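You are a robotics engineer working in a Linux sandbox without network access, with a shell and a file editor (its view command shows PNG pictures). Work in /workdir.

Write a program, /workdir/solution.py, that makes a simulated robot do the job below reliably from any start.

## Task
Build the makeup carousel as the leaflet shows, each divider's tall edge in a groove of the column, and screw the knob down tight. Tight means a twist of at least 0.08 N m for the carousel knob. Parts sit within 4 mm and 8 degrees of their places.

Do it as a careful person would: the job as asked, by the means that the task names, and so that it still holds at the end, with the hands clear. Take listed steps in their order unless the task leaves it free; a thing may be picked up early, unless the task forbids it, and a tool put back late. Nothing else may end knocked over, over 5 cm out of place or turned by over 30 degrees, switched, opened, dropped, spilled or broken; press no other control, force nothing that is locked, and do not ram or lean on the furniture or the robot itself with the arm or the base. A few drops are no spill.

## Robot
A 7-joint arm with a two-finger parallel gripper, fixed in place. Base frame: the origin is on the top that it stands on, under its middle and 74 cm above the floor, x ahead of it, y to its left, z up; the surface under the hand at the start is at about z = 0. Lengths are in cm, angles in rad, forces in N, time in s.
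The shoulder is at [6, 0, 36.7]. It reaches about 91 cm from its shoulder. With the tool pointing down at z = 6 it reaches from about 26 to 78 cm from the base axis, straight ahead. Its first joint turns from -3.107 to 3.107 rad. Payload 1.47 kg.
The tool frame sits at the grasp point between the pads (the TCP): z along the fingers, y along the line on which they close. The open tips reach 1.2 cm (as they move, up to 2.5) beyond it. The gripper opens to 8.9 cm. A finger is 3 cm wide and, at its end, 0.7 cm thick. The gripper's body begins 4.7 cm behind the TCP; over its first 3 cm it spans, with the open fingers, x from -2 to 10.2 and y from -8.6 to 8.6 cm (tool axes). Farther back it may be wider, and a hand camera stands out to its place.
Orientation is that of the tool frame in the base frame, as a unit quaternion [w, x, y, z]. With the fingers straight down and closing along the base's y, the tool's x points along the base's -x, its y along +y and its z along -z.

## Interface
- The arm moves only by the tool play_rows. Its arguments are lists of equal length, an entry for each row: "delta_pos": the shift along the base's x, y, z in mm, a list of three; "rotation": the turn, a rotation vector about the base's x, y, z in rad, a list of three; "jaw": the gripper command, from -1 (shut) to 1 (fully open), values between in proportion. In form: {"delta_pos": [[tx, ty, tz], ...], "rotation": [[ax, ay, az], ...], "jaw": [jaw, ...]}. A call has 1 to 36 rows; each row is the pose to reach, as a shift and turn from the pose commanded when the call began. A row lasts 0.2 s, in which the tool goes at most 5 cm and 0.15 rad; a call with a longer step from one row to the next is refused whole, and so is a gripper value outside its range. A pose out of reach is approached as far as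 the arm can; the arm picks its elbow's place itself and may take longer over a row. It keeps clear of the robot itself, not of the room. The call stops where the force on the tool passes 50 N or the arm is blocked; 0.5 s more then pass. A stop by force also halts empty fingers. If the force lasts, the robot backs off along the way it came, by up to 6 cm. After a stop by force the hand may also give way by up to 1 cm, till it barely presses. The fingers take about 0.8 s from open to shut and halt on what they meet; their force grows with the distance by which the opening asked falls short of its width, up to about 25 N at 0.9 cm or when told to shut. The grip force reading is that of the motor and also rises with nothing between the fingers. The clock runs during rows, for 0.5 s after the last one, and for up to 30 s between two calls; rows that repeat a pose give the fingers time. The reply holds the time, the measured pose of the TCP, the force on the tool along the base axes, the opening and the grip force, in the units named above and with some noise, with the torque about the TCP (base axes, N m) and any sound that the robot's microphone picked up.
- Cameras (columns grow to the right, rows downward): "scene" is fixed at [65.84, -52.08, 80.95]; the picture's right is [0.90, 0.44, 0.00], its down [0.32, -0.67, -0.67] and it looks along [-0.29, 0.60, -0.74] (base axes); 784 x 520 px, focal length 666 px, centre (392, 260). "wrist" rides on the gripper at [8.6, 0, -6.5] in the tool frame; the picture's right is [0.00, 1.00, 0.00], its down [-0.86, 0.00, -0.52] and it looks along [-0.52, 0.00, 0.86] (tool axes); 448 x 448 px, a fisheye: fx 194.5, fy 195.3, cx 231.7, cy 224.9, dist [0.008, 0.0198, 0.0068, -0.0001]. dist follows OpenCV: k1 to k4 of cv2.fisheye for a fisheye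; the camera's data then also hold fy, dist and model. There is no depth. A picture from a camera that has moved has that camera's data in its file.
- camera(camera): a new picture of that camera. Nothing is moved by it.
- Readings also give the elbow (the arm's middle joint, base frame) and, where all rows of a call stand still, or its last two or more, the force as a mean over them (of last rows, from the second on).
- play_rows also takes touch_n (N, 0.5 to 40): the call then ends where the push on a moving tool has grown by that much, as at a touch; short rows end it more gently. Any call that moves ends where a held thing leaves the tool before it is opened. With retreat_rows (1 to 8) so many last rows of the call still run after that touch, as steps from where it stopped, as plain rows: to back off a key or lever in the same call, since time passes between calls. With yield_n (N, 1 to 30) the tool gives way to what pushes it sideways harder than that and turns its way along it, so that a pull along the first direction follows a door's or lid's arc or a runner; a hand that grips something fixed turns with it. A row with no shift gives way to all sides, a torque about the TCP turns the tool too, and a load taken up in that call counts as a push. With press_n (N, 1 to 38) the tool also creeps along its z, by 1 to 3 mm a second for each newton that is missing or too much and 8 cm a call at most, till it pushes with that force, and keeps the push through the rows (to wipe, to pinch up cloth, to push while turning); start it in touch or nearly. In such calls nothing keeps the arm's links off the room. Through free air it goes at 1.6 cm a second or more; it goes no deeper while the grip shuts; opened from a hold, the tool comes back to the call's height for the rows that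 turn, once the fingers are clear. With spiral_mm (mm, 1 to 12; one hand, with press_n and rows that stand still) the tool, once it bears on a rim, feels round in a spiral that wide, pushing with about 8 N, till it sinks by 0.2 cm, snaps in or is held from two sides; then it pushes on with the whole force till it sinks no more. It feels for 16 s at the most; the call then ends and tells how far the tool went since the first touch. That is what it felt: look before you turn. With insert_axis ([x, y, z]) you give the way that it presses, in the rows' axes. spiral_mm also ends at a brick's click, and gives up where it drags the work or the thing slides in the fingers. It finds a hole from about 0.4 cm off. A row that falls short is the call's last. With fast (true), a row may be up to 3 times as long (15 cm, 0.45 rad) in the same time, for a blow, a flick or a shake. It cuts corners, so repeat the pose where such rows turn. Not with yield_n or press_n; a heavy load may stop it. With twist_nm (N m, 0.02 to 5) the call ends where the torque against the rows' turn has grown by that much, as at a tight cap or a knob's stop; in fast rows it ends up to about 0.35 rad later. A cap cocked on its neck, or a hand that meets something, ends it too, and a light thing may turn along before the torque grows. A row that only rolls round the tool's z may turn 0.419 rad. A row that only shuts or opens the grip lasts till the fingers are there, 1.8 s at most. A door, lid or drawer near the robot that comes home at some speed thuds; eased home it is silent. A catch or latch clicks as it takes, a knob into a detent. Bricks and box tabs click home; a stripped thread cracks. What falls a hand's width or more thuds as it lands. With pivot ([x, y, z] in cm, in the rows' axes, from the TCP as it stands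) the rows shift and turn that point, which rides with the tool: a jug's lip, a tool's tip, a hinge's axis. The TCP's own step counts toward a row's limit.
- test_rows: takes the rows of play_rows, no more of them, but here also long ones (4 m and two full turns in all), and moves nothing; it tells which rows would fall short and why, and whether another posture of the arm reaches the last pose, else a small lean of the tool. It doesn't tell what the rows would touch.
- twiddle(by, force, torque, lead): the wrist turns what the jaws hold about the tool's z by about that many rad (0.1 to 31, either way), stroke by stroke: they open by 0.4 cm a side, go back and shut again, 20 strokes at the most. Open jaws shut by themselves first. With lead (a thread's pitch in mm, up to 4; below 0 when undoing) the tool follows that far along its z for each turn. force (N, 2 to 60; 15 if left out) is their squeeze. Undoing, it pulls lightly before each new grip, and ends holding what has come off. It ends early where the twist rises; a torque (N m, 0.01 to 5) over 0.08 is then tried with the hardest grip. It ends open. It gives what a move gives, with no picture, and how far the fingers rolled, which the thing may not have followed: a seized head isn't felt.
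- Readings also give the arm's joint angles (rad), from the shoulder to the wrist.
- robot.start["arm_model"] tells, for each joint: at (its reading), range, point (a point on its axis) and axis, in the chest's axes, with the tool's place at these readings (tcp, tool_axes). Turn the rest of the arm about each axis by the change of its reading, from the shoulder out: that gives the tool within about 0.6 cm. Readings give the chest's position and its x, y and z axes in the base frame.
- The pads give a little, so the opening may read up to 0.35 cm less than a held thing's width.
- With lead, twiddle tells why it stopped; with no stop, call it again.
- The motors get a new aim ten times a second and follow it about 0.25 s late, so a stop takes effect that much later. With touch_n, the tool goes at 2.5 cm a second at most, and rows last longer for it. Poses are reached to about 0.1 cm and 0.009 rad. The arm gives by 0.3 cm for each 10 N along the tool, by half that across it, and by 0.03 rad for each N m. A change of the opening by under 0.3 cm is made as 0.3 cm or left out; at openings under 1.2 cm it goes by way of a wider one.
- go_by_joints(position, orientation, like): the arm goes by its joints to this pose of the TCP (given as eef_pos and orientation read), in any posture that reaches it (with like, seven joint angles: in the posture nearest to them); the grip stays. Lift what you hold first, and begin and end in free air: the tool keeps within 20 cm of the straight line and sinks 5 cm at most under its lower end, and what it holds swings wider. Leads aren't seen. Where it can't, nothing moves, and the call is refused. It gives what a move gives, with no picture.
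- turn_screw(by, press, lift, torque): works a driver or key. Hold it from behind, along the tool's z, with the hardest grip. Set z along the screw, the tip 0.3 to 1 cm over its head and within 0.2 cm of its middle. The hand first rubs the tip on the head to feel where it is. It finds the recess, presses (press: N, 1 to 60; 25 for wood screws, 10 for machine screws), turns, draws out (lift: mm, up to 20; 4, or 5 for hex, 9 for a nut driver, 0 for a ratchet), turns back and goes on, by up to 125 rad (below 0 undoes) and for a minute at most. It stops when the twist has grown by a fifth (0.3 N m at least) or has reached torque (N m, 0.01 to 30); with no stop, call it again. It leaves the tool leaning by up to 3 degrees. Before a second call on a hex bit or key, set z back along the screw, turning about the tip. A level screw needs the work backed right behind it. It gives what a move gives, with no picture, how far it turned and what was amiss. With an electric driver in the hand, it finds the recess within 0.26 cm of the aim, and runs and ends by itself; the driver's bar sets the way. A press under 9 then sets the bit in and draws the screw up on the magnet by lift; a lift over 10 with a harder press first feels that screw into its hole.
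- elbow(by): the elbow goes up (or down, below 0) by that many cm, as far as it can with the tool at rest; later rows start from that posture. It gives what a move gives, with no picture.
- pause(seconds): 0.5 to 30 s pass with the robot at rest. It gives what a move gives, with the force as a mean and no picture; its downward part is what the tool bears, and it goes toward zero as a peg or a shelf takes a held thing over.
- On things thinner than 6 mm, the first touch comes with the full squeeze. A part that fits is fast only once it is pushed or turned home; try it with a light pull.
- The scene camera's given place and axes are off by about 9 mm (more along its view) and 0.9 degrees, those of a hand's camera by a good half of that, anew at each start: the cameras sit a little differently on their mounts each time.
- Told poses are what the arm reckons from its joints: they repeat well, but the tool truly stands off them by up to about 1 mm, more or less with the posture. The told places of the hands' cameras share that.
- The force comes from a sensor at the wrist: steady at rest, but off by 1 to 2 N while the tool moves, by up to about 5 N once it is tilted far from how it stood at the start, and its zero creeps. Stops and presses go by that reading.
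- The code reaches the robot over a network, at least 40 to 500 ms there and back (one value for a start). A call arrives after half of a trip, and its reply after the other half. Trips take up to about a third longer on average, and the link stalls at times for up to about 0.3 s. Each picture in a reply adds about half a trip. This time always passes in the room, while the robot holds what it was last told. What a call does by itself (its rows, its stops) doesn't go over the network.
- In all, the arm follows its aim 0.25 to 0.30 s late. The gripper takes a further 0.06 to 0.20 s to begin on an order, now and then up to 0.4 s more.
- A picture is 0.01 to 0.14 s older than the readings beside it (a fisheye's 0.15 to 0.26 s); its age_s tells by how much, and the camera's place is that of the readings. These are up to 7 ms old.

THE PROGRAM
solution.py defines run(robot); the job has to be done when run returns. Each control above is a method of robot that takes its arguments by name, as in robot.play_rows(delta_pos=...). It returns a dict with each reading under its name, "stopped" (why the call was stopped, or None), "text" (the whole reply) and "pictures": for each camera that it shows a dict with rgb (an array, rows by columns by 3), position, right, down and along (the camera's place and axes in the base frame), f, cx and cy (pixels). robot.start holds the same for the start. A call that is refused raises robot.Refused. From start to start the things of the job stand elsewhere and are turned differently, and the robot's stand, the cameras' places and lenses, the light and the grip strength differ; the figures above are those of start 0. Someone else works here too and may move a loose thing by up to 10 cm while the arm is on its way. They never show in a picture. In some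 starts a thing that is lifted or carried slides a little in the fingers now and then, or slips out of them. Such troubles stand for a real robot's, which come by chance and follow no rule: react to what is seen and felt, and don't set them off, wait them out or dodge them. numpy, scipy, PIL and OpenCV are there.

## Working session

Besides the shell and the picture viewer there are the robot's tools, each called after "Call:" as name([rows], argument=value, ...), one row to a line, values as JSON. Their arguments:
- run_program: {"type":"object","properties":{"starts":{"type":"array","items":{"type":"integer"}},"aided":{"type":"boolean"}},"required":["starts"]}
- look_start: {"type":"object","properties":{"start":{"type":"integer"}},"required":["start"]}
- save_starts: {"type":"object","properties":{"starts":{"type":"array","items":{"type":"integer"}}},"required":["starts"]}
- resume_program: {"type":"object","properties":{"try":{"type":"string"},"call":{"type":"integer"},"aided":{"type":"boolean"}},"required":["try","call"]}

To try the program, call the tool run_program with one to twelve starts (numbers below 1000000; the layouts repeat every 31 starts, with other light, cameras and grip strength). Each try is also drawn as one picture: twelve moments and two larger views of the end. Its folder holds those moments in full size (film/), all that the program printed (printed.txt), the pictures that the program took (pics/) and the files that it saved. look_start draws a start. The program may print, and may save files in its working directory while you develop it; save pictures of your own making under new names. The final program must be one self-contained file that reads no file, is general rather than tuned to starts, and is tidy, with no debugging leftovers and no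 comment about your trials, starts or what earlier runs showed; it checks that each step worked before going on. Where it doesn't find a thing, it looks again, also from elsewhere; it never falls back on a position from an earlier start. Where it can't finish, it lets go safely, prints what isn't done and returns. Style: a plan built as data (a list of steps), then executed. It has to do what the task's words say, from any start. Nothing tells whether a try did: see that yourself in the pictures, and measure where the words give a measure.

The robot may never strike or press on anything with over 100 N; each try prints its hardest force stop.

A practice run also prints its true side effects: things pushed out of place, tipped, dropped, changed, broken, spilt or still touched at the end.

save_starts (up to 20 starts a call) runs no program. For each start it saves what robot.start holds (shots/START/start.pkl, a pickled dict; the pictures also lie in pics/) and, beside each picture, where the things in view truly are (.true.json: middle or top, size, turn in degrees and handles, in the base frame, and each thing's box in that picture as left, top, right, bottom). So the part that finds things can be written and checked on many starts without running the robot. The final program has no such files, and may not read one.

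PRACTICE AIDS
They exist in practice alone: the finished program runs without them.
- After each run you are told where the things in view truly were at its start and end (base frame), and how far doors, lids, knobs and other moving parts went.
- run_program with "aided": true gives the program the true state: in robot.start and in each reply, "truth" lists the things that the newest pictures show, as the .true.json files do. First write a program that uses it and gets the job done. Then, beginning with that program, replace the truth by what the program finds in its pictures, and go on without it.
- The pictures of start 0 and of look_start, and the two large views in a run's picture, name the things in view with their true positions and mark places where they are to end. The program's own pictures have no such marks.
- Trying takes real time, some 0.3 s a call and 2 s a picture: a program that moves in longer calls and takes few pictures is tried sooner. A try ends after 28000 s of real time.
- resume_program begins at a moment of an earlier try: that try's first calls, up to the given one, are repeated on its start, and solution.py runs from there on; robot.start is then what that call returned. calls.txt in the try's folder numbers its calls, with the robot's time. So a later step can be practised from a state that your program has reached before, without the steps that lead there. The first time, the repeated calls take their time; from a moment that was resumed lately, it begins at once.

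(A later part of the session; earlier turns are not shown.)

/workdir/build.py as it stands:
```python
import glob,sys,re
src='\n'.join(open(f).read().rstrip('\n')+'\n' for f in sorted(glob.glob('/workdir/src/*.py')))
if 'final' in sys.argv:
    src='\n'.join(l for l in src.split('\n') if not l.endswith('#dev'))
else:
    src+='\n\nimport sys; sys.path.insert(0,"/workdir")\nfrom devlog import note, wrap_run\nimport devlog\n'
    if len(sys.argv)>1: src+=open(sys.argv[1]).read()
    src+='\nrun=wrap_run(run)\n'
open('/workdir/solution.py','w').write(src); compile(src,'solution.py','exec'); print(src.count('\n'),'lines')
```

Call:
run_program(starts=[230,207,152,145,301,305,309,313,317,321,326,330], aided=true)

```text
start 230: the program ran to its end; ended at 723 s after 312 calls; force stops 0; side effects: none; picture: runs/045_start230/film.png
truly, at the start (base frame, cm): carousel foot middle [19.0, 39.8, 7.1], turned -87.0 degrees; large carousel dish middle [27.5, 60.7, 1.4], turned 94.0 degrees; grooved column middle [46.4, 56.4, 5.0], turned -120.0 degrees; carousel divider middle [23.0, 26.3, 5.4], turned -150.0 degrees; carousel divider middle [25.5, 22.0, 5.4], turned -150.0 degrees; carousel divider middle [28.0, 17.7, 5.4], turned -150.0 degrees; small carousel dish middle [44.8, 3.9, 1.2], turned 87.0 degrees; carousel knob middle [36.4, 34.6, 1.7], turned 14.0 degrees; slotted block middle [25.5, 22.0, 1.1], turned -60.0 degrees; leaflet middle [65.4, 36.7, 13.3], turned -88.0 degrees
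truly, at the end (base frame, cm): large carousel dish middle [19.0, 39.7, 3.2], turned 97.0 degrees; carousel divider middle [16.9, 44.3, 7.0], turned 115.0 degrees; small carousel dish middle [19.0, 39.7, 13.4], turned 151.0 degrees; carousel knob middle [19.0, 39.8, 14.7], turned 87.0 degrees; slotted block middle [25.5, 22.0, 1.1], turned -60.0 degrees
The carousel is built and its knob is tight.

start 207: the program ran to its end; ended at 836 s after 331 calls; force stops 0; side effects: none; picture: runs/045_start207/film.png
truly, at the start (base frame, cm): carousel foot middle [52.6, -17.3, 7.1], turned 74.0 degrees; large carousel dish middle [28.3, -10.7, 1.4], turned 156.0 degrees; grooved column middle [43.0, 11.5, 5.0], turned -143.0 degrees; carousel divider middle [72.5, -7.9, 5.4], turned -111.0 degrees; carousel divider middle [77.2, -9.7, 5.4], turned -111.0 degrees; carousel divider middle [81.8, -11.5, 5.4], turned -111.0 degrees; small carousel dish middle [77.2, 6.2, 1.2], turned -62.0 degrees; carousel knob middle [57.9, 7.3, 1.7], turned -45.0 degrees; leaflet middle [49.7, 26.3, 13.3], turned 0.0 degrees
truly, at the end (base frame, cm): large carousel dish middle [52.6, -17.4, 3.2], turned 159.0 degrees; carousel divider middle [47.8, -15.9, 7.0], turned 164.0 degrees; carousel divider middle [56.2, -13.8, 7.0], turned 44.0 degrees; carousel divider middle [53.6, -22.1, 7.0], turned -78.0 degrees; small carousel dish middle [52.6, -17.3, 13.4], turned -136.0 degrees; carousel knob middle [52.6, -17.3, 14.7], turned -81.0 degrees; slotted block middle [73.5, -8.3, 1.1], turned -21.0 degrees
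put the small dish over the rod: the small dish was no longer where it had been
The carousel is built and its knob is tight.

start 152: the program ran to its end; ended at 755 s after 331 calls; force stops 0; side effects: none; picture: runs/045_start152/film.png
truly, at the start (base frame, cm): carousel foot middle [27.6, 53.2, 7.1], turned 70.0 degrees; large carousel dish middle [21.6, 75.9, 1.4], turned 90.0 degrees; grooved column middle [42.2, 61.0, 5.0], turned 12.0 degrees; carousel divider middle [22.6, 36.6, 5.4], turned -166.0 degrees; carousel divider middle [23.8, 31.8, 5.4], turned -166.0 degrees; carousel divider middle [25.0, 26.9, 5.4], turned -166.0 degrees; small carousel dish middle [40.8, 20.9, 1.2], turned -167.0 degrees; carousel knob middle [12.6, 61.7, 1.7], turned -33.0 degrees; slotted block middle [23.8, 31.8, 1.1], turned -76.0 degrees
truly, at the end (base frame, cm): large carousel dish middle [27.7, 53.2, 3.2], turned -129.0 degrees; carousel divider middle [25.8, 57.8, 7.0], turned 112.0 degrees; carousel divider middle [24.5, 49.3, 7.0], turned -130.0 degrees; small carousel dish middle [27.7, 53.1, 13.4], turned -118.0 degrees; carousel knob middle [27.6, 53.2, 14.7], turned -87.0 degrees; slotted block middle [23.8, 31.8, 1.1], turned -76.0 degrees; leaflet middle [61.5, 53.2, 13.3], turned -90.0 degrees
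put the column over the rod: it slipped out of the fingers
The carousel is built and its knob is tight.

start 145: the program ran to its end; ended at 744 s after 293 calls; force stops 0; side effects: none; picture: runs/045_start145/film.png
truly, at the start (base frame, cm): carousel foot middle [52.6, -17.3, 7.1], turned 74.0 degrees; large carousel dish middle [28.3, -10.7, 1.4], turned 156.0 degrees; grooved column middle [43.0, 11.5, 5.0], turned -143.0 degrees; carousel divider middle [72.5, -7.9, 5.4], turned -111.0 degrees; carousel divider middle [77.2, -9.7, 5.4], turned -111.0 degrees; carousel divider middle [81.8, -11.5, 5.4], turned -111.0 degrees; small carousel dish middle [77.2, 6.2, 1.2], turned -62.0 degrees; carousel knob middle [57.9, 7.3, 1.7], turned -45.0 degrees; leaflet middle [49.7, 26.3, 13.3], turned 0.0 degrees
truly, at the end (base frame, cm): large carousel dish middle [52.5, -17.3, 3.2], turned 154.0 degrees; carousel divider middle [51.7, -22.3, 7.0], turned -100.0 degrees; carousel divider middle [57.1, -15.4, 7.0], turned 22.0 degrees; small carousel dish middle [52.5, -17.3, 13.4], turned -82.0 degrees; carousel knob middle [52.6, -17.3, 14.7], turned -80.0 degrees; slotted block middle [73.5, -8.4, 1.1], turned -20.0 degrees
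The carousel is built and its knob is tight.

start 301: the program ran to its end; ended at 1014 s after 408 calls; force stops 0; side effects: none; picture: runs/045_start301/film.png
truly, at the start (base frame, cm): carousel foot middle [56.0, -4.6, 7.1], turned -23.0 degrees; large carousel dish middle [37.0, 10.6, 1.4], turned 132.0 degrees; grooved column middle [50.7, 17.4, 5.0], turned -87.0 degrees; carousel divider middle [66.4, -21.4, 5.4], turned -171.0 degrees; carousel divider middle [67.2, -26.4, 5.4], turned -171.0 degrees; carousel divider middle [67.9, -31.3, 5.4], turned -171.0 degrees; small carousel dish middle [82.1, -18.0, 1.2], turned -59.0 degrees; carousel knob middle [48.5, -24.8, 1.7], turned -105.0 degrees; leaflet middle [69.6, 20.4, 13.3], turned -49.0 degrees
truly, at the end (base frame, cm): large carousel dish middle [55.9, -4.6, 3.2], turned 96.0 degrees; carousel divider middle [56.6, -9.6, 7.0], turned -82.0 degrees; carousel divider middle [59.9, -1.5, 7.0], turned 38.0 degrees; small carousel dish middle [56.0, -4.6, 13.4], turned -104.0 degrees; carousel knob middle [56.0, -4.6, 14.7], turned 101.0 degrees; leaflet middle [69.6, 20.4, 13.3], turned -49.0 degrees; slotted block middle [67.1, -26.3, 1.1], turned -81.0 degrees
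put the large dish over the rod: it slipped out of the fingers
set the knob on the rod: it slipped out of the fingers
set the knob on the rod: the knob lies the other way round
The carousel is built and its knob is tight.

start 305: the program ran to its end; ended at 723 s after 293 calls; force stops 0; side effects: none; picture: runs/045_start305/film.png
truly, at the start (base frame, cm): carousel foot middle [50.6, -2.5, 7.1], turned 123.0 degrees; large carousel dish middle [30.9, 10.7, 1.4], turned 135.0 degrees; grooved column middle [57.1, 10.9, 5.0], turned 155.0 degrees; carousel divider middle [50.5, -24.9, 5.4], turned -109.0 degrees; carousel divider middle [55.3, -26.6, 5.4], turned -109.0 degrees; carousel divider middle [60.0, -28.2, 5.4], turned -109.0 degrees; small carousel dish middle [72.9, -18.3, 1.2], turned 93.0 degrees; carousel knob middle [40.2, -19.2, 1.7], turned 92.0 degrees; leaflet middle [74.2, 15.9, 13.3], turned -49.0 degrees; slotted block middle [55.3, -26.6, 1.1], turned -19.0 degrees
truly, at the end (base frame, cm): large carousel dish middle [50.7, -2.5, 3.2], turned 112.0 degrees; carousel divider middle [45.9, -0.8, 7.0], turned 159.0 degrees; carousel divider middle [51.4, -7.5, 7.0], turned -81.0 degrees; carousel divider middle [54.4, 0.7, 7.0], turned 40.0 degrees; small carousel dish middle [50.6, -2.5, 13.4], turned 105.0 degrees; carousel knob middle [50.6, -2.5, 14.7], turned 116.0 degrees; slotted block middle [55.3, -26.6, 1.1], turned -19.0 degrees; leaflet middle [74.2, 15.9, 13.3], turned -49.0 degrees
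The carousel is built and its knob is tight.

start 309: the program ran to its end; ended at 899 s after 350 calls; force stops 0; side effects: none; picture: runs/045_start309/film.png
truly, at the start (base frame, cm): carousel foot middle [37.7, 8.0, 7.1], turned 160.0 degrees; large carousel dish middle [15.8, 21.8, 1.4], turned 134.0 degrees; grooved column middle [33.7, 39.3, 5.0], turned 57.0 degrees; carousel divider middle [35.9, -18.1, 5.4], turned -141.0 degrees; carousel divider middle [39.1, -22.0, 5.4], turned -141.0 degrees; carousel divider middle [42.2, -25.9, 5.4], turned -141.0 degrees; small carousel dish middle [56.3, -9.6, 1.2], turned 66.0 degrees; carousel knob middle [45.8, 19.4, 1.7], turned -81.0 degrees; slotted block middle [39.1, -22.0, 1.1], turned -51.0 degrees
truly, at the end (base frame, cm): large carousel dish middle [37.7, 8.0, 3.2], turned 61.0 degrees; grooved column middle [37.6, 8.0, 7.2], turned -123.0 degrees; carousel divider middle [33.2, 5.5, 7.0], turned -149.0 degrees; carousel divider middle [41.8, 5.3, 7.0], turned -32.0 degrees; small carousel dish middle [37.6, 8.0, 13.4], turned 96.0 degrees; carousel knob middle [37.7, 8.0, 14.7], turned -18.0 degrees; slotted block middle [39.1, -22.0, 1.1], turned -51.0 degrees; leaflet middle [58.6, 27.5, 13.3], turned -45.0 degrees
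The carousel is built and its knob is tight.

start 313: the program ran to its end; ended at 727 s after 307 calls; force stops 0; side effects: none; picture: runs/045_start313/film.png
truly, at the start (base frame, cm): carousel foot middle [50.7, -14.4, 7.1], turned -134.0 degrees; large carousel dish middle [23.0, -9.3, 1.4], turned 128.0 degrees; grooved column middle [37.6, -25.1, 5.0], turned -86.0 degrees; carousel divider middle [37.7, -36.6, 5.4], turned -138.0 degrees; carousel divider middle [41.0, -40.4, 5.4], turned -138.0 degrees; carousel divider middle [44.4, -44.1, 5.4], turned -138.0 degrees; small carousel dish middle [71.9, -28.5, 1.2], turned -163.0 degrees; carousel knob middle [54.9, -1.8, 1.7], turned 12.0 degrees; leaflet middle [65.7, 6.3, 13.3], turned -45.0 degrees; slotted block middle [41.0, -40.4, 1.1], turned -48.0 degrees
truly, at the end (base frame, cm): large carousel dish middle [50.7, -14.4, 3.2], turned -170.0 degrees; carousel divider middle [46.5, -11.5, 7.0], turned 144.0 degrees; carousel divider middle [50.3, -19.4, 7.0], turned -94.0 degrees; carousel divider middle [55.1, -12.1, 7.0], turned 28.0 degrees; small carousel dish middle [50.7, -14.4, 13.4], turned -155.0 degrees; carousel knob middle [50.7, -14.4, 14.7], turned 66.0 degrees; leaflet middle [65.7, 6.3, 13.3], turned -45.0 degrees; slotted block middle [41.1, -40.4, 1.1], turned -48.0 degrees
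The carousel is built and its knob is tight.

start 317: the program ran to its end; ended at 722 s after 317 calls; force stops 0; side effects: none; picture: runs/045_start317/film.png
truly, at the start (base frame, cm): carousel foot middle [31.3, -19.5, 7.1], turned -158.0 degrees; large carousel dish middle [38.5, 10.4, 1.4], turned 129.0 degrees; grooved column middle [33.9, 29.3, 5.0], turned -139.0 degrees; carousel divider middle [48.1, -5.3, 5.4], turned -149.0 degrees; carousel divider middle [50.7, -9.6, 5.4], turned -149.0 degrees; carousel divider middle [53.3, -13.9, 5.4], turned -149.0 degrees; small carousel dish middle [75.6, -8.8, 1.2], turned 150.0 degrees; carousel knob middle [57.2, -27.6, 1.7], turned -72.0 degrees; slotted block middle [50.7, -9.6, 1.1], turned -59.0 degrees
truly, at the end (base frame, cm): large carousel dish middle [31.3, -19.5, 3.2], turned 106.0 degrees; carousel divider middle [29.3, -24.1, 7.0], turned -114.0 degrees; carousel divider middle [36.2, -18.8, 7.0], turned 8.0 degrees; small carousel dish middle [31.3, -19.5, 13.4], turned 113.0 degrees; carousel knob middle [31.3, -19.5, 14.7], turned -74.0 degrees; slotted block middle [50.7, -9.6, 1.1], turned -59.0 degrees
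The carousel is built and its knob is tight.

start 321: the program ran to its end; ended at 770 s after 305 calls; force stops 0; side effects: none; picture: runs/045_start321/film.png
truly, at the start (base frame, cm): carousel foot middle [45.4, 29.8, 7.1], turned -88.0 degrees; large carousel dish middle [20.6, 23.2, 1.4], turned 178.0 degrees; grooved column middle [32.2, 44.4, 5.0], turned 88.0 degrees; carousel divider middle [63.5, 28.2, 5.4], turned -108.0 degrees; carousel divider middle [68.2, 26.6, 5.4], turned -108.0 degrees; carousel divider middle [73.0, 25.0, 5.4], turned -108.0 degrees; small carousel dish middle [45.8, 46.9, 1.2], turned -12.0 degrees; carousel knob middle [40.4, 14.0, 1.7], turned -131.0 degrees; slotted block middle [68.2, 26.6, 1.1], turned -18.0 degrees
truly, at the end (base frame, cm): large carousel dish middle [45.3, 29.8, 3.2], turned 150.0 degrees; carousel divider middle [42.3, 25.8, 7.0], turned -126.0 degrees; carousel divider middle [50.3, 29.0, 7.0], turned -9.0 degrees; small carousel dish middle [45.3, 29.8, 13.4], turned -44.0 degrees; carousel knob middle [45.4, 29.8, 14.7], turned -15.0 degrees; slotted block middle [68.3, 26.6, 1.1], turned -19.0 degrees
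The carousel is built and its knob is tight.

start 326: the program ran to its end; ended at 1020 s after 392 calls; force stops 0; side effects: none; picture: runs/045_start326/film.png
truly, at the start (base frame, cm): carousel foot middle [52.0, 5.1, 7.1], turned -111.0 degrees; large carousel dish middle [23.7, 13.2, 1.4], turned 147.0 degrees; grooved column middle [30.9, 28.6, 5.0], turned -157.0 degrees; carousel divider middle [47.5, -20.4, 5.4], turned -134.0 degrees; carousel divider middle [51.1, -23.9, 5.4], turned -134.0 degrees; carousel divider middle [54.7, -27.3, 5.4], turned -134.0 degrees; small carousel dish middle [72.6, -11.3, 1.2], turned 177.0 degrees; carousel knob middle [34.1, 2.3, 1.7], turned 100.0 degrees; slotted block middle [51.1, -23.9, 1.1], turned -44.0 degrees; leaflet middle [69.2, 23.9, 13.3], turned -45.0 degrees
truly, at the end (base frame, cm): large carousel dish middle [52.0, 5.0, 3.2], turned -175.0 degrees; carousel divider middle [47.3, 3.1, 7.0], turned -157.0 degrees; carousel divider middle [55.9, 1.9, 7.0], turned -38.0 degrees; small carousel dish middle [52.0, 5.0, 13.4], turned -170.0 degrees; carousel knob middle [52.0, 5.1, 14.7], turned -45.0 degrees; leaflet middle [69.2, 23.9, 13.3], turned -45.0 degrees; slotted block middle [51.1, -23.9, 1.1], turned -44.0 degrees
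put the large dish over the rod: the large dish was no longer where it had been
put the column over the rod: it slipped out of the fingers
The carousel is built and its knob is tight.

start 330: the program ran to its end; ended at 871 s after 346 calls; force stops 0; side effects: none; picture: runs/045_start330/film.png
truly, at the start (base frame, cm): carousel foot middle [53.3, 4.1, 7.1], turned 142.0 degrees; large carousel dish middle [24.0, 12.9, 1.4], turned 146.0 degrees; grooved column middle [38.2, -1.2, 5.0], turned 32.0 degrees; carousel divider middle [53.1, -17.9, 5.4], turned -125.0 degrees; carousel divider middle [57.2, -20.8, 5.4], turned -125.0 degrees; carousel divider middle [61.3, -23.7, 5.4], turned -125.0 degrees; small carousel dish middle [70.8, -12.5, 1.2], turned -98.0 degrees; carousel knob middle [30.3, -3.9, 1.7], turned -11.0 degrees; leaflet middle [61.9, 27.9, 13.3], turned -42.0 degrees; slotted block middle [57.2, -20.8, 1.1], turned -35.0 degrees
truly, at the end (base frame, cm): large carousel dish middle [53.2, 4.1, 3.2], turned 157.0 degrees; grooved column middle [53.3, 4.1, 7.2], turned 81.0 degrees; carousel divider middle [48.3, 5.0, 7.0], turned 169.0 degrees; carousel divider middle [55.0, -0.6, 7.0], turned -69.0 degrees; carousel divider middle [56.4, 8.0, 7.0], turned 51.0 degrees; small carousel dish middle [53.3, 4.2, 13.4], turned -68.0 degrees; carousel knob middle [53.3, 4.1, 14.7], turned 11.0 degrees; leaflet middle [61.9, 27.9, 13.3], turned -42.0 degrees; slotted block middle [57.2, -20.8, 1.1], turned -35.0 degrees
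put the large dish over the rod: the large dish was no longer where it had been
The carousel is built and its knob is tight.
```

```bash
cd /workdir && cat ev.py | head -50; python ev.py 045 2>&1 | tail -40; for r in 207 326 330; do echo "== $r"; grep -n "no longer where" -B7 runs/045_start$r/notes.txt | cut -c1-170; done; echo; grep -h "hover" runs/045*/notes.txt | awk '{print $NF}' | sort -n | head -8
```

```text
import sys,glob,pickle,numpy as np
w=lambda a:(a+180)%360-180
for d in sorted(sum((glob.glob('/workdir/runs/'+a+'*') for a in sys.argv[1:]),[])):
    L=pickle.load(open(d+'/log.pkl','rb')); out=None
    for i,(n,k,r) in enumerate(L):
        T=r.get('truth',[]); C=[t for t in T if 'column' in t['name']]; D=[t for t in T if 'divider' in t['name']]
        if C and n=='camera':
            c=np.array(C[0]['centre']); D=[t for t in D if np.linalg.norm(np.array(t['centre'])-c)<6]
            if len(D)==3 or (D and out and out[0]<3 and len(D)>=out[0]) or (D and not out):
                s=''
                for t in D:
                    g=min((C[0]['yaw']+90+120*k for k in range(3)),key=lambda g:abs(w(g-t['yaw']))); v=np.array(t['centre'])-c; a=np.radians(g)
                    s+=f" r{v[0]*np.cos(a)+v[1]*np.sin(a):.2f} l{-v[0]*np.sin(a)+v[1]*np.cos(a):+.2f} a{w(t['yaw']-g):+.0f} t{t['tilt']} |"
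                out=(len(D),i,s)
    print(d.split('/')[-1],out and out[1],len(L),out and out[2])
045_start145 293 294  r4.96 l-0.18 a-3 t0 | r5.06 l-0.10 a-2 t0 | r4.98 l+0.04 a+0 t0 |
045_start152 331 332  r5.07 l+0.09 a+1 t0 | r4.96 l-0.02 a-1 t0 | r4.97 l-0.10 a-1 t0 |
045_start207 331 332  r4.97 l+0.16 a+1 t0 | r4.95 l+0.03 a+1 t0 | r5.00 l-0.13 a-1 t0 |
045_start230 312 313  r5.06 l-0.04 a+0 t0 | r5.02 l-0.06 a-2 t0 | r5.02 l-0.02 a-1 t0 |
045_start301 366 409  r4.98 l-0.13 a-2 t0 | r5.06 l+0.01 a-1 t0 | r5.06 l-0.11 a+0 t0 |
045_start305 293 294  r5.00 l+0.10 a+0 t0 | r5.06 l+0.01 a+0 t0 | r4.97 l+0.10 a+1 t0 |
045_start309 350 351  r5.06 l+0.23 a+4 t0 | r4.99 l+0.26 a+4 t0 | r4.99 l+0.02 a+1 t0 |
045_start313 307 308  r5.01 l-0.29 a-4 t0 | r5.01 l-0.13 a-2 t0 | r5.05 l-0.08 a+0 t0 |
045_start317 317 318  r5.00 l-0.10 a-2 t0 | r4.98 l-0.04 a-2 t0 | r5.05 l-0.00 a+0 t0 |
045_start321 305 306  r5.00 l+0.19 a+3 t0 | r4.98 l+0.13 a+2 t0 | r5.06 l-0.01 a+0 t0 |
045_start326 392 393  r5.10 l+0.18 a+2 t0 | r4.93 l+0.17 a+2 t0 | r5.04 l-0.03 a+1 t0 |
045_start330 346 347  r5.08 l-0.11 a-2 t0 | r5.00 l-0.10 a+0 t0 | r4.98 l+0.05 a+0 t0 |
== 207
103-[212 t456 p37] grasp small dish 2.85 (0, 5.95, 1.7) 0.0 True False twist 0.0
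104-[216 t464 p38] examine small dish [0.06 0.12 0.  ] 0.83
105-[216 t464 p38]    exact [77.12  6.23  0.13] [-0.09 -0.02  0.13] 1.0
106-[220 t474 p39] hover [ 0.83 -0.38 -0.  ] 0.32
107-[231 t503 p42] matches [(np.float32(0.96), [81.8, 3.3, 1.2], (1.0)), (np.float32(0.93), [82.0, 3.4, 1.6], (0.99)), (np.float32(0.93), [82.0, 3.4, 1.5], (0.99))]
108-[240 t524 p45] matches [(np.float32(0.92), [81.8, 3.3, 1.2], (1.0)), (np.float32(0.92), [81.8, 3.5, 1.6], (1.0)), (np.float32(0.91), [81.8, 3.5, 1.6], (1.0))]
109-[240 t524 p45] RESTING small dish [([81.9, 3.5, 1.2], 0, [0.0, 2.4])] EST (array([81.79,  3.33,  1.2 ]), array([0., 0., 1.]))
110:[240 t524 p45] TROUBLE the small dish was no longer where it had been
== 326
4-[36 t83 p11] grasp large dish 2.77 (0, -9.35, 1.7) 0.0 True False twist 0.94
5-[40 t94 p12] examine large dish [-0.01 -0.06 -0.  ] 0.9
6-[40 t94 p12]    exact [23.67 13.21 -0.09] [-0.06 -0.02 -0.09] 1.0
7-[44 t103 p13] hover [-0.34 -0.4  -0.  ] 0.12
8-[54 t130 p16] matches [(np.float32(0.87), [22.4, 6.1, 1.4], (1.0)), (np.float32(0.85), [22.4, 6.1, 2.3], (0.99)), (np.float32(0.85), [22.4, 6.1, 2.3], (0.99))]
9-[63 t152 p19] matches [(np.float32(0.85), [22.4, 6.2, 1.4], (1.0)), (np.float32(0.84), [22.3, 6.1, 2.4], (0.99)), (np.float32(0.84), [22.3, 6.1, 2.4], (0.99))]
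10-[63 t152 p19] RESTING large dish [([22.2, 6.2, 1.4], 0, [0.0, 2.8])] EST (array([22.37,  6.2 ,  1.4 ]), array([0., 0., 1.]))
11:[63 t152 p19] TROUBLE the large dish was no longer where it had been
== 330
5-[39 t96 p11] straighten 2.3
6-[43 t102 p12] examine large dish [-0.01 -0.16  0.  ] 0.91
7-[43 t102 p12]    exact [24.02 12.88  0.06] [-0.07 -0.04  0.06] 0.99
8-[47 t112 p13] hover [0.59 0.92 0.  ] 0.25
9-[57 t138 p16] matches [(np.float32(0.98), [25.0, 17.8, 1.4], (1.0)), (np.float32(0.95), [24.9, 17.8, 1.6], (1.0)), (np.float32(0.95), [24.9, 17.8, 1.7], (-1.0))]
10-[66 t160 p19] matches [(np.float32(0.95), [25.0, 17.8, 1.4], (1.0)), (np.float32(0.93), [25.0, 17.7, 1.5], (-1.0)), (np.float32(0.93), [25.0, 17.7, 1.5], (1.0))]
11-[66 t160 p19] RESTING large dish [([25.0, 17.8, 1.4], 0, [0.0, 2.8])] EST (array([25.  , 17.78,  1.4 ]), array([0., 0., 1.]))
12:[66 t160 p19] TROUBLE the large dish was no longer where it had been

0.12
0.25
0.32
0.46
0.5
0.66
0.67
0.67
```

```bash
cd /workdir && python build.py final && cmp solution.py final_v3.py && echo identical && grep -nE "devlog|note\(|#dev|open\(|truth|pickle|sys\." solution.py; python -m pyflakes solution.py 2>&1 | head; ls runs | sed 's/.*start//' | sort -nu | tr '\n' ' '
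```

```text
1915 lines
identical
python3.13: No module named pyflakes
0 1 2 3 4 5 6 7 8 9 10 11 12 13 14 15 16 17 18 19 20 21 22 23 24 25 26 27 28 29 30 39 52 60 70 83 95 101 103 106 110 112 114 116 119 122 124 125 127 128 129 130 131 133 135 136 137 138 139 140 142 144 145 146 148 149 151 152 153 154 200 203 207 211 214 217 222 225 230 246 301 305 309 313 317 321 326 330 
```

Call:
run_program(starts=[404,405,407,409,412,413,415,418,421,422,426,427], aided=false)

```text
start 404: the program ran to its end; ended at 790 s after 302 calls; force stops 0; side effects: none; picture: runs/046_start404/film.png
truly, at the start (base frame, cm): carousel foot middle [48.1, -9.7, 7.1], turned -140.0 degrees; large carousel dish middle [28.8, 4.8, 1.4], turned 134.0 degrees; grooved column middle [42.5, 20.8, 5.0], turned 29.0 degrees; carousel divider middle [34.0, -26.5, 5.4], turned -98.0 degrees; carousel divider middle [39.0, -27.2, 5.4], turned -98.0 degrees; carousel divider middle [43.9, -27.9, 5.4], turned -98.0 degrees; small carousel dish middle [63.3, -32.2, 1.2], turned -73.0 degrees; carousel knob middle [27.0, -17.4, 1.7], turned -5.0 degrees; slotted block middle [39.0, -27.2, 1.1], turned -8.0 degrees
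truly, at the end (base frame, cm): large carousel dish middle [48.1, -9.7, 3.2], turned 174.0 degrees; carousel divider middle [43.1, -10.1, 7.0], turned -175.0 degrees; carousel divider middle [51.1, -13.7, 7.0], turned -54.0 degrees; small carousel dish middle [48.1, -9.6, 13.4], turned -65.0 degrees; carousel knob middle [48.1, -9.7, 14.7], turned 27.0 degrees; slotted block middle [39.0, -27.2, 1.1], turned -8.0 degrees; leaflet middle [70.7, 5.8, 13.3], turned -43.0 degrees
The carousel is built and its knob is tight.

start 405: the program ran to its end; ended at 780 s after 311 calls; force stops 0; side effects: none; picture: runs/046_start405/film.png
truly, at the start (base frame, cm): carousel foot middle [42.7, 12.7, 7.1], turned 121.0 degrees; large carousel dish middle [23.7, 23.2, 1.4], turned 137.0 degrees; grooved column middle [32.5, 36.6, 5.0], turned 35.0 degrees; carousel divider middle [36.3, -7.1, 5.4], turned -156.0 degrees; carousel divider middle [38.3, -11.7, 5.4], turned -156.0 degrees; carousel divider middle [40.3, -16.3, 5.4], turned -156.0 degrees; small carousel dish middle [57.4, -1.4, 1.2], turned 42.0 degrees; carousel knob middle [25.4, 5.0, 1.7], turned -131.0 degrees; slotted block middle [38.3, -11.7, 1.1], turned -66.0 degrees
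truly, at the end (base frame, cm): large carousel dish middle [42.6, 12.7, 3.2], turned 122.0 degrees; carousel divider middle [37.6, 12.5, 7.0], turned -179.0 degrees; carousel divider middle [44.9, 17.1, 7.0], turned 63.0 degrees; small carousel dish middle [42.6, 12.6, 13.4], turned 54.0 degrees; carousel knob middle [42.7, 12.7, 14.7], turned -71.0 degrees; slotted block middle [38.3, -11.7, 1.1], turned -66.0 degrees; leaflet middle [59.4, 32.7, 13.3], turned -45.0 degrees
The carousel is built and its knob is tight.

start 407: the program ran to its end; ended at 1482 s after 579 calls; force stops 0; side effects: none; picture: runs/046_start407/film.png
truly, at the start (base frame, cm): carousel foot middle [51.8, -2.5, 7.1], turned 53.0 degrees; large carousel dish middle [29.1, 12.3, 1.4], turned 144.0 degrees; grooved column middle [45.9, 25.8, 5.0], turned 80.0 degrees; carousel divider middle [54.5, -22.6, 5.4], turned -132.0 degrees; carousel divider middle [58.3, -25.9, 5.4], turned -132.0 degrees; carousel divider middle [62.0, -29.2, 5.4], turned -132.0 degrees; small carousel dish middle [65.6, -13.7, 1.2], turned 140.0 degrees; carousel knob middle [36.4, -4.7, 1.7], turned -96.0 degrees; leaflet middle [69.8, 12.5, 13.3], turned -43.0 degrees
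truly, at the end (base frame, cm): large carousel dish middle [51.7, -2.5, 3.2], turned 89.0 degrees; carousel divider middle [47.1, -0.3, 7.0], turned 155.0 degrees; carousel divider middle [52.3, -7.5, 7.0], turned -82.0 degrees; carousel divider middle [55.8, 0.4, 7.0], turned 35.0 degrees; small carousel dish middle [51.7, -2.5, 13.4], turned 113.0 degrees; carousel knob middle [51.8, -2.5, 14.7], turned 54.0 degrees; leaflet middle [70.0, 12.5, 13.3], turned -43.0 degrees; slotted block middle [58.3, -25.9, 1.1], turned -42.0 degrees
put the column over the rod: it slipped out of the fingers
put the second divider in a groove: the divider does not sit in its place
put the second divider in a groove: the divider does not sit in its place
put the second divider in a groove: the divider was no longer where it had been
The carousel is built and its knob is tight.

start 409: the program ran to its end; ended at 1213 s after 542 calls; force stops 0; side effects: none; picture: runs/046_start409/film.png
truly, at the start (base frame, cm): carousel foot middle [43.2, 0.7, 7.1], turned -151.0 degrees; large carousel dish middle [22.3, 8.8, 1.4], turned 135.0 degrees; grooved column middle [39.3, 25.5, 5.0], turned -127.0 degrees; carousel divider middle [47.1, -20.1, 5.4], turned -133.0 degrees; carousel divider middle [50.7, -23.5, 5.4], turned -133.0 degrees; carousel divider middle [54.3, -26.9, 5.4], turned -133.0 degrees; small carousel dish middle [31.0, -20.3, 1.2], turned 135.0 degrees; carousel knob middle [20.7, -9.0, 1.7], turned 59.0 degrees; slotted block middle [50.7, -23.5, 1.1], turned -43.0 degrees
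truly, at the end (base frame, cm): large carousel dish middle [39.9, -5.6, 3.2], turned 19.0 degrees; carousel divider middle [35.3, -3.4, 7.0], turned 153.0 degrees; carousel divider middle [39.9, -10.7, 7.0], turned -89.0 degrees; carousel divider middle [44.0, -2.9, 7.0], turned 34.0 degrees; small carousel dish middle [39.8, -5.7, 13.4], turned 167.0 degrees; carousel knob middle [39.9, -5.7, 14.7], turned -74.0 degrees; slotted block middle [50.7, -23.5, 1.1], turned -43.0 degrees
set the knob on the rod: the knob does not sit in its place
set the knob on the rod: the knob was no longer where it had been
The carousel is built and its knob is tight.

start 412: the program ran to its end; ended at 841 s after 323 calls; force stops 0; side effects: none; picture: runs/046_start412/film.png
truly, at the start (base frame, cm): carousel foot middle [43.1, -14.1, 7.1], turned -44.0 degrees; large carousel dish middle [29.1, 3.5, 1.4], turned 140.0 degrees; grooved column middle [50.2, 2.3, 5.0], turned -26.0 degrees; carousel divider middle [53.0, -23.6, 5.4], turned -123.0 degrees; carousel divider middle [57.2, -26.2, 5.4], turned -123.0 degrees; carousel divider middle [61.4, -28.9, 5.4], turned -123.0 degrees; small carousel dish middle [69.3, -17.6, 1.2], turned -139.0 degrees; carousel knob middle [23.1, -12.6, 1.7], turned -15.0 degrees; slotted block middle [57.2, -26.2, 1.1], turned -33.0 degrees
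truly, at the end (base frame, cm): large carousel dish middle [43.1, -14.1, 3.2], turned -174.0 degrees; carousel divider middle [38.6, -11.8, 7.0], turned 153.0 degrees; carousel divider middle [43.2, -19.2, 7.0], turned -87.0 degrees; carousel divider middle [47.4, -11.5, 7.0], turned 31.0 degrees; small carousel dish middle [43.0, -14.1, 13.4], turned 169.0 degrees; carousel knob middle [43.1, -14.1, 14.7], turned 16.0 degrees; slotted block middle [57.2, -26.3, 1.1], turned -32.0 degrees
The carousel is built and its knob is tight.

start 413: the program ran to its end; ended at 743 s after 288 calls; force stops 0; side effects: none; picture: runs/046_start413/film.png
truly, at the start (base frame, cm): carousel foot middle [33.6, -25.9, 7.1], turned 40.0 degrees; large carousel dish middle [43.1, -2.3, 1.4], turned -131.0 degrees; grooved column middle [57.7, -8.8, 5.0], turned 31.0 degrees; carousel divider middle [55.5, -20.6, 5.4], turned -159.0 degrees; carousel divider middle [57.3, -25.3, 5.4], turned -159.0 degrees; carousel divider middle [59.1, -30.0, 5.4], turned -159.0 degrees; small carousel dish middle [75.4, -18.1, 1.2], turned 45.0 degrees; carousel knob middle [64.9, -40.4, 1.7], turned 150.0 degrees; leaflet middle [71.9, 11.8, 13.3], turned -44.0 degrees
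truly, at the end (base frame, cm): large carousel dish middle [33.7, -25.9, 3.2], turned -163.0 degrees; carousel divider middle [31.1, -30.2, 7.0], turned -121.0 degrees; carousel divider middle [38.6, -25.9, 7.0], turned -1.0 degrees; small carousel dish middle [33.6, -25.9, 13.4], turned 14.0 degrees; carousel knob middle [33.6, -25.9, 14.7], turned 148.0 degrees; slotted block middle [57.3, -25.3, 1.1], turned -69.0 degrees
The carousel is built and its knob is tight.

start 415: the program ran to its end; ended at 792 s after 307 calls; force stops 0; side effects: none; picture: runs/046_start415/film.png
truly, at the start (base frame, cm): carousel foot middle [40.3, 2.4, 7.1], turned 140.0 degrees; large carousel dish middle [24.6, 24.4, 1.4], turned 164.0 degrees; grooved column middle [49.8, 10.6, 5.0], turned 7.0 degrees; carousel divider middle [42.5, -15.6, 5.4], turned -106.0 degrees; carousel divider middle [47.4, -17.0, 5.4], turned -106.0 degrees; carousel divider middle [52.2, -18.3, 5.4], turned -106.0 degrees; small carousel dish middle [58.4, -6.5, 1.2], turned -146.0 degrees; carousel knob middle [43.7, 18.6, 1.7], turned -107.0 degrees; leaflet middle [55.9, 28.5, 13.3], turned -44.0 degrees
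truly, at the end (base frame, cm): large carousel dish middle [40.4, 2.4, 3.2], turned 54.0 degrees; carousel divider middle [35.6, 0.7, 7.0], turned -159.0 degrees; carousel divider middle [44.0, -1.0, 7.0], turned -42.0 degrees; small carousel dish middle [40.3, 2.4, 13.4], turned -127.0 degrees; carousel knob middle [40.3, 2.4, 14.7], turned 138.0 degrees; slotted block middle [47.4, -17.0, 1.1], turned -16.0 degrees; leaflet middle [55.9, 28.5, 13.3], turned -44.0 degrees
The carousel is built and its knob is tight.

start 418: the program ran to its end; ended at 647 s after 280 calls; force stops 0; side effects: none; picture: runs/046_start418/film.png
truly, at the start (base frame, cm): carousel foot middle [50.5, 4.3, 7.1], turned 161.0 degrees; large carousel dish middle [26.4, 14.9, 1.4], turned 121.0 degrees; grooved column middle [46.8, 21.7, 5.0], turned -57.0 degrees; carousel divider middle [54.8, -19.9, 5.4], turned -124.0 degrees; carousel divider middle [59.0, -22.7, 5.4], turned -124.0 degrees; carousel divider middle [63.2, -25.4, 5.4], turned -124.0 degrees; small carousel dish middle [69.9, -6.5, 1.2], turned -133.0 degrees; carousel knob middle [35.7, -21.8, 1.7], turned 173.0 degrees; slotted block middle [59.0, -22.7, 1.1], turned -34.0 degrees
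truly, at the end (base frame, cm): large carousel dish middle [50.5, 4.4, 3.2], turned 109.0 degrees; carousel divider middle [45.5, 5.3, 7.0], turned 169.0 degrees; carousel divider middle [52.1, -0.4, 7.0], turned -72.0 degrees; carousel divider middle [53.7, 8.1, 7.0], turned 49.0 degrees; small carousel dish middle [50.5, 4.3, 13.4], turned -123.0 degrees; carousel knob middle [50.5, 4.3, 14.7], turned -140.0 degrees; leaflet middle [63.0, 29.0, 13.3], turned -44.0 degrees; slotted block middle [59.0, -22.7, 1.1], turned -34.0 degrees
The carousel is built and its knob is tight.

start 421: the program ran to its end; ended at 840 s after 347 calls; force stops 0; side effects: none; picture: runs/046_start421/film.png
truly, at the start (base frame, cm): carousel foot middle [54.5, 1.3, 7.1], turned 42.0 degrees; large carousel dish middle [28.8, 5.9, 1.4], turned 145.0 degrees; grooved column middle [41.6, 29.5, 5.0], turned -101.0 degrees; carousel divider middle [47.3, -12.0, 5.4], turned -137.0 degrees; carousel divider middle [50.7, -15.7, 5.4], turned -137.0 degrees; carousel divider middle [54.1, -19.3, 5.4], turned -137.0 degrees; small carousel dish middle [73.1, -15.2, 1.2], turned -92.0 degrees; carousel knob middle [37.1, -12.9, 1.7], turned 27.0 degrees; leaflet middle [74.7, 18.4, 13.3], turned -46.0 degrees; slotted block middle [50.7, -15.7, 1.1], turned -47.0 degrees
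truly, at the end (base frame, cm): large carousel dish middle [54.5, 1.2, 3.2], turned -170.0 degrees; carousel divider middle [49.7, -0.4, 7.0], turned -160.0 degrees; carousel divider middle [58.2, -2.0, 7.0], turned -42.0 degrees; small carousel dish middle [54.5, 1.3, 13.4], turned -85.0 degrees; carousel knob middle [54.5, 1.3, 14.7], turned 44.0 degrees; slotted block middle [50.7, -15.7, 1.1], turned -47.0 degrees; leaflet middle [74.7, 18.4, 13.3], turned -46.0 degrees
put the third divider in a groove: it slipped out of the fingers
The carousel is built and its knob is tight.

start 422: the program ran to its end; ended at 770 s after 309 calls; force stops 0; side effects: none; picture: runs/046_start422/film.png
truly, at the start (base frame, cm): carousel foot middle [58.4, -0.9, 7.1], turned 46.0 degrees; large carousel dish middle [29.4, 7.8, 1.4], turned 157.0 degrees; grooved column middle [42.2, 22.5, 5.0], turned 125.0 degrees; carousel divider middle [45.7, -21.7, 5.4], turned -109.0 degrees; carousel divider middle [50.4, -23.4, 5.4], turned -109.0 degrees; carousel divider middle [55.1, -25.0, 5.4], turned -109.0 degrees; small carousel dish middle [69.1, -16.2, 1.2], turned 40.0 degrees; carousel knob middle [43.1, -4.1, 1.7], turned 149.0 degrees; slotted block middle [50.4, -23.4, 1.1], turned -19.0 degrees
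truly, at the end (base frame, cm): large carousel dish middle [58.5, -1.0, 3.2], turned 154.0 degrees; carousel divider middle [53.6, 0.7, 7.0], turned 161.0 degrees; carousel divider middle [59.2, -5.9, 7.0], turned -80.0 degrees; carousel divider middle [62.2, 2.2, 7.0], turned 40.0 degrees; small carousel dish middle [58.5, -1.0, 13.4], turned 44.0 degrees; carousel knob middle [58.4, -0.9, 14.7], turned -55.0 degrees; leaflet middle [73.7, 15.2, 13.3], turned -44.0 degrees; slotted block middle [50.5, -23.4, 1.1], turned -19.0 degrees
The carousel is built and its knob is tight.

start 426: the program ran to its end; ended at 1074 s after 475 calls; force stops 0; side effects: none; picture: runs/046_start426/film.png
truly, at the start (base frame, cm): carousel foot middle [56.2, 1.6, 7.1], turned 50.0 degrees; large carousel dish middle [37.2, 14.3, 1.4], turned 135.0 degrees; grooved column middle [44.3, 34.5, 5.0], turned -111.0 degrees; carousel divider middle [55.7, -23.6, 5.4], turned -114.0 degrees; carousel divider middle [60.2, -25.6, 5.4], turned -114.0 degrees; carousel divider middle [64.8, -27.7, 5.4], turned -114.0 degrees; small carousel dish middle [39.7, -9.5, 1.2], turned -32.0 degrees; carousel knob middle [47.3, 24.1, 1.7], turned 42.0 degrees; slotted block middle [60.2, -25.6, 1.1], turned -24.0 degrees
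truly, at the end (base frame, cm): large carousel dish middle [56.3, 1.5, 3.2], turned 105.0 degrees; carousel divider middle [51.2, 1.2, 7.0], turned -177.0 degrees; carousel divider middle [59.1, -2.6, 7.0], turned -56.0 degrees; small carousel dish middle [56.3, 1.5, 13.4], turned -16.0 degrees; carousel knob middle [56.2, 1.6, 14.7], turned -14.0 degrees; leaflet middle [72.5, 21.2, 13.3], turned -45.0 degrees; slotted block middle [60.4, -25.7, 1.1], turned -24.0 degrees
put the third divider in a groove: it slipped out of the fingers
set the knob on the rod: it slipped out of the fingers
set the knob on the rod: it slipped out of the fingers
set the knob on the rod: the knob lies the other way round
The carousel is built and its knob is tight.

start 427: the program ran to its end; ended at 691 s after 301 calls; force stops 0; side effects: none; picture: runs/046_start427/film.png
truly, at the start (base frame, cm): carousel foot middle [50.2, 6.8, 7.1], turned -16.0 degrees; large carousel dish middle [26.0, 16.2, 1.4], turned 144.0 degrees; grooved column middle [44.7, 27.5, 5.0], turned -23.0 degrees; carousel divider middle [52.4, -14.8, 5.4], turned -172.0 degrees; carousel divider middle [53.2, -19.8, 5.4], turned -172.0 degrees; carousel divider middle [53.9, -24.7, 5.4], turned -172.0 degrees; small carousel dish middle [68.6, -4.6, 1.2], turned 91.0 degrees; carousel knob middle [31.4, -7.2, 1.7], turned 131.0 degrees; slotted block middle [53.2, -19.8, 1.1], turned -82.0 degrees
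truly, at the end (base frame, cm): large carousel dish middle [50.2, 6.9, 3.2], turned 114.0 degrees; carousel divider middle [45.6, 4.7, 7.0], turned -154.0 degrees; carousel divider middle [50.8, 11.8, 7.0], turned 83.0 degrees; carousel divider middle [54.1, 3.8, 7.0], turned -38.0 degrees; small carousel dish middle [50.2, 6.8, 13.4], turned 102.0 degrees; carousel knob middle [50.2, 6.8, 14.7], turned 165.0 degrees; leaflet middle [64.7, 29.0, 13.3], turned -45.0 degrees; slotted block middle [53.2, -19.8, 1.1], turned -82.0 degrees
The carousel is built and its knob is tight.
```

```bash
cd /workdir && python - <<'E'
import cv2,numpy as np,glob
ims=[]
for d in sorted(glob.glob('runs/046_*')):
    f=sorted(glob.glob(d+'/pics/*_wrist.png'))[-1]
    im=cv2.imread(f)[30:210,142:322]; im=cv2.resize(im,(440,440),interpolation=cv2.INTER_CUBIC); cv2.putText(im,d[-3:],(5,25),0,0.8,(0,255,0),2); ims.append(im)
cv2.imwrite('tmp/ends.png',np.vstack([np.hstack(ims[i:i+4]) for i in range(0,12,4)]))
E
```

```text
(no output)
```

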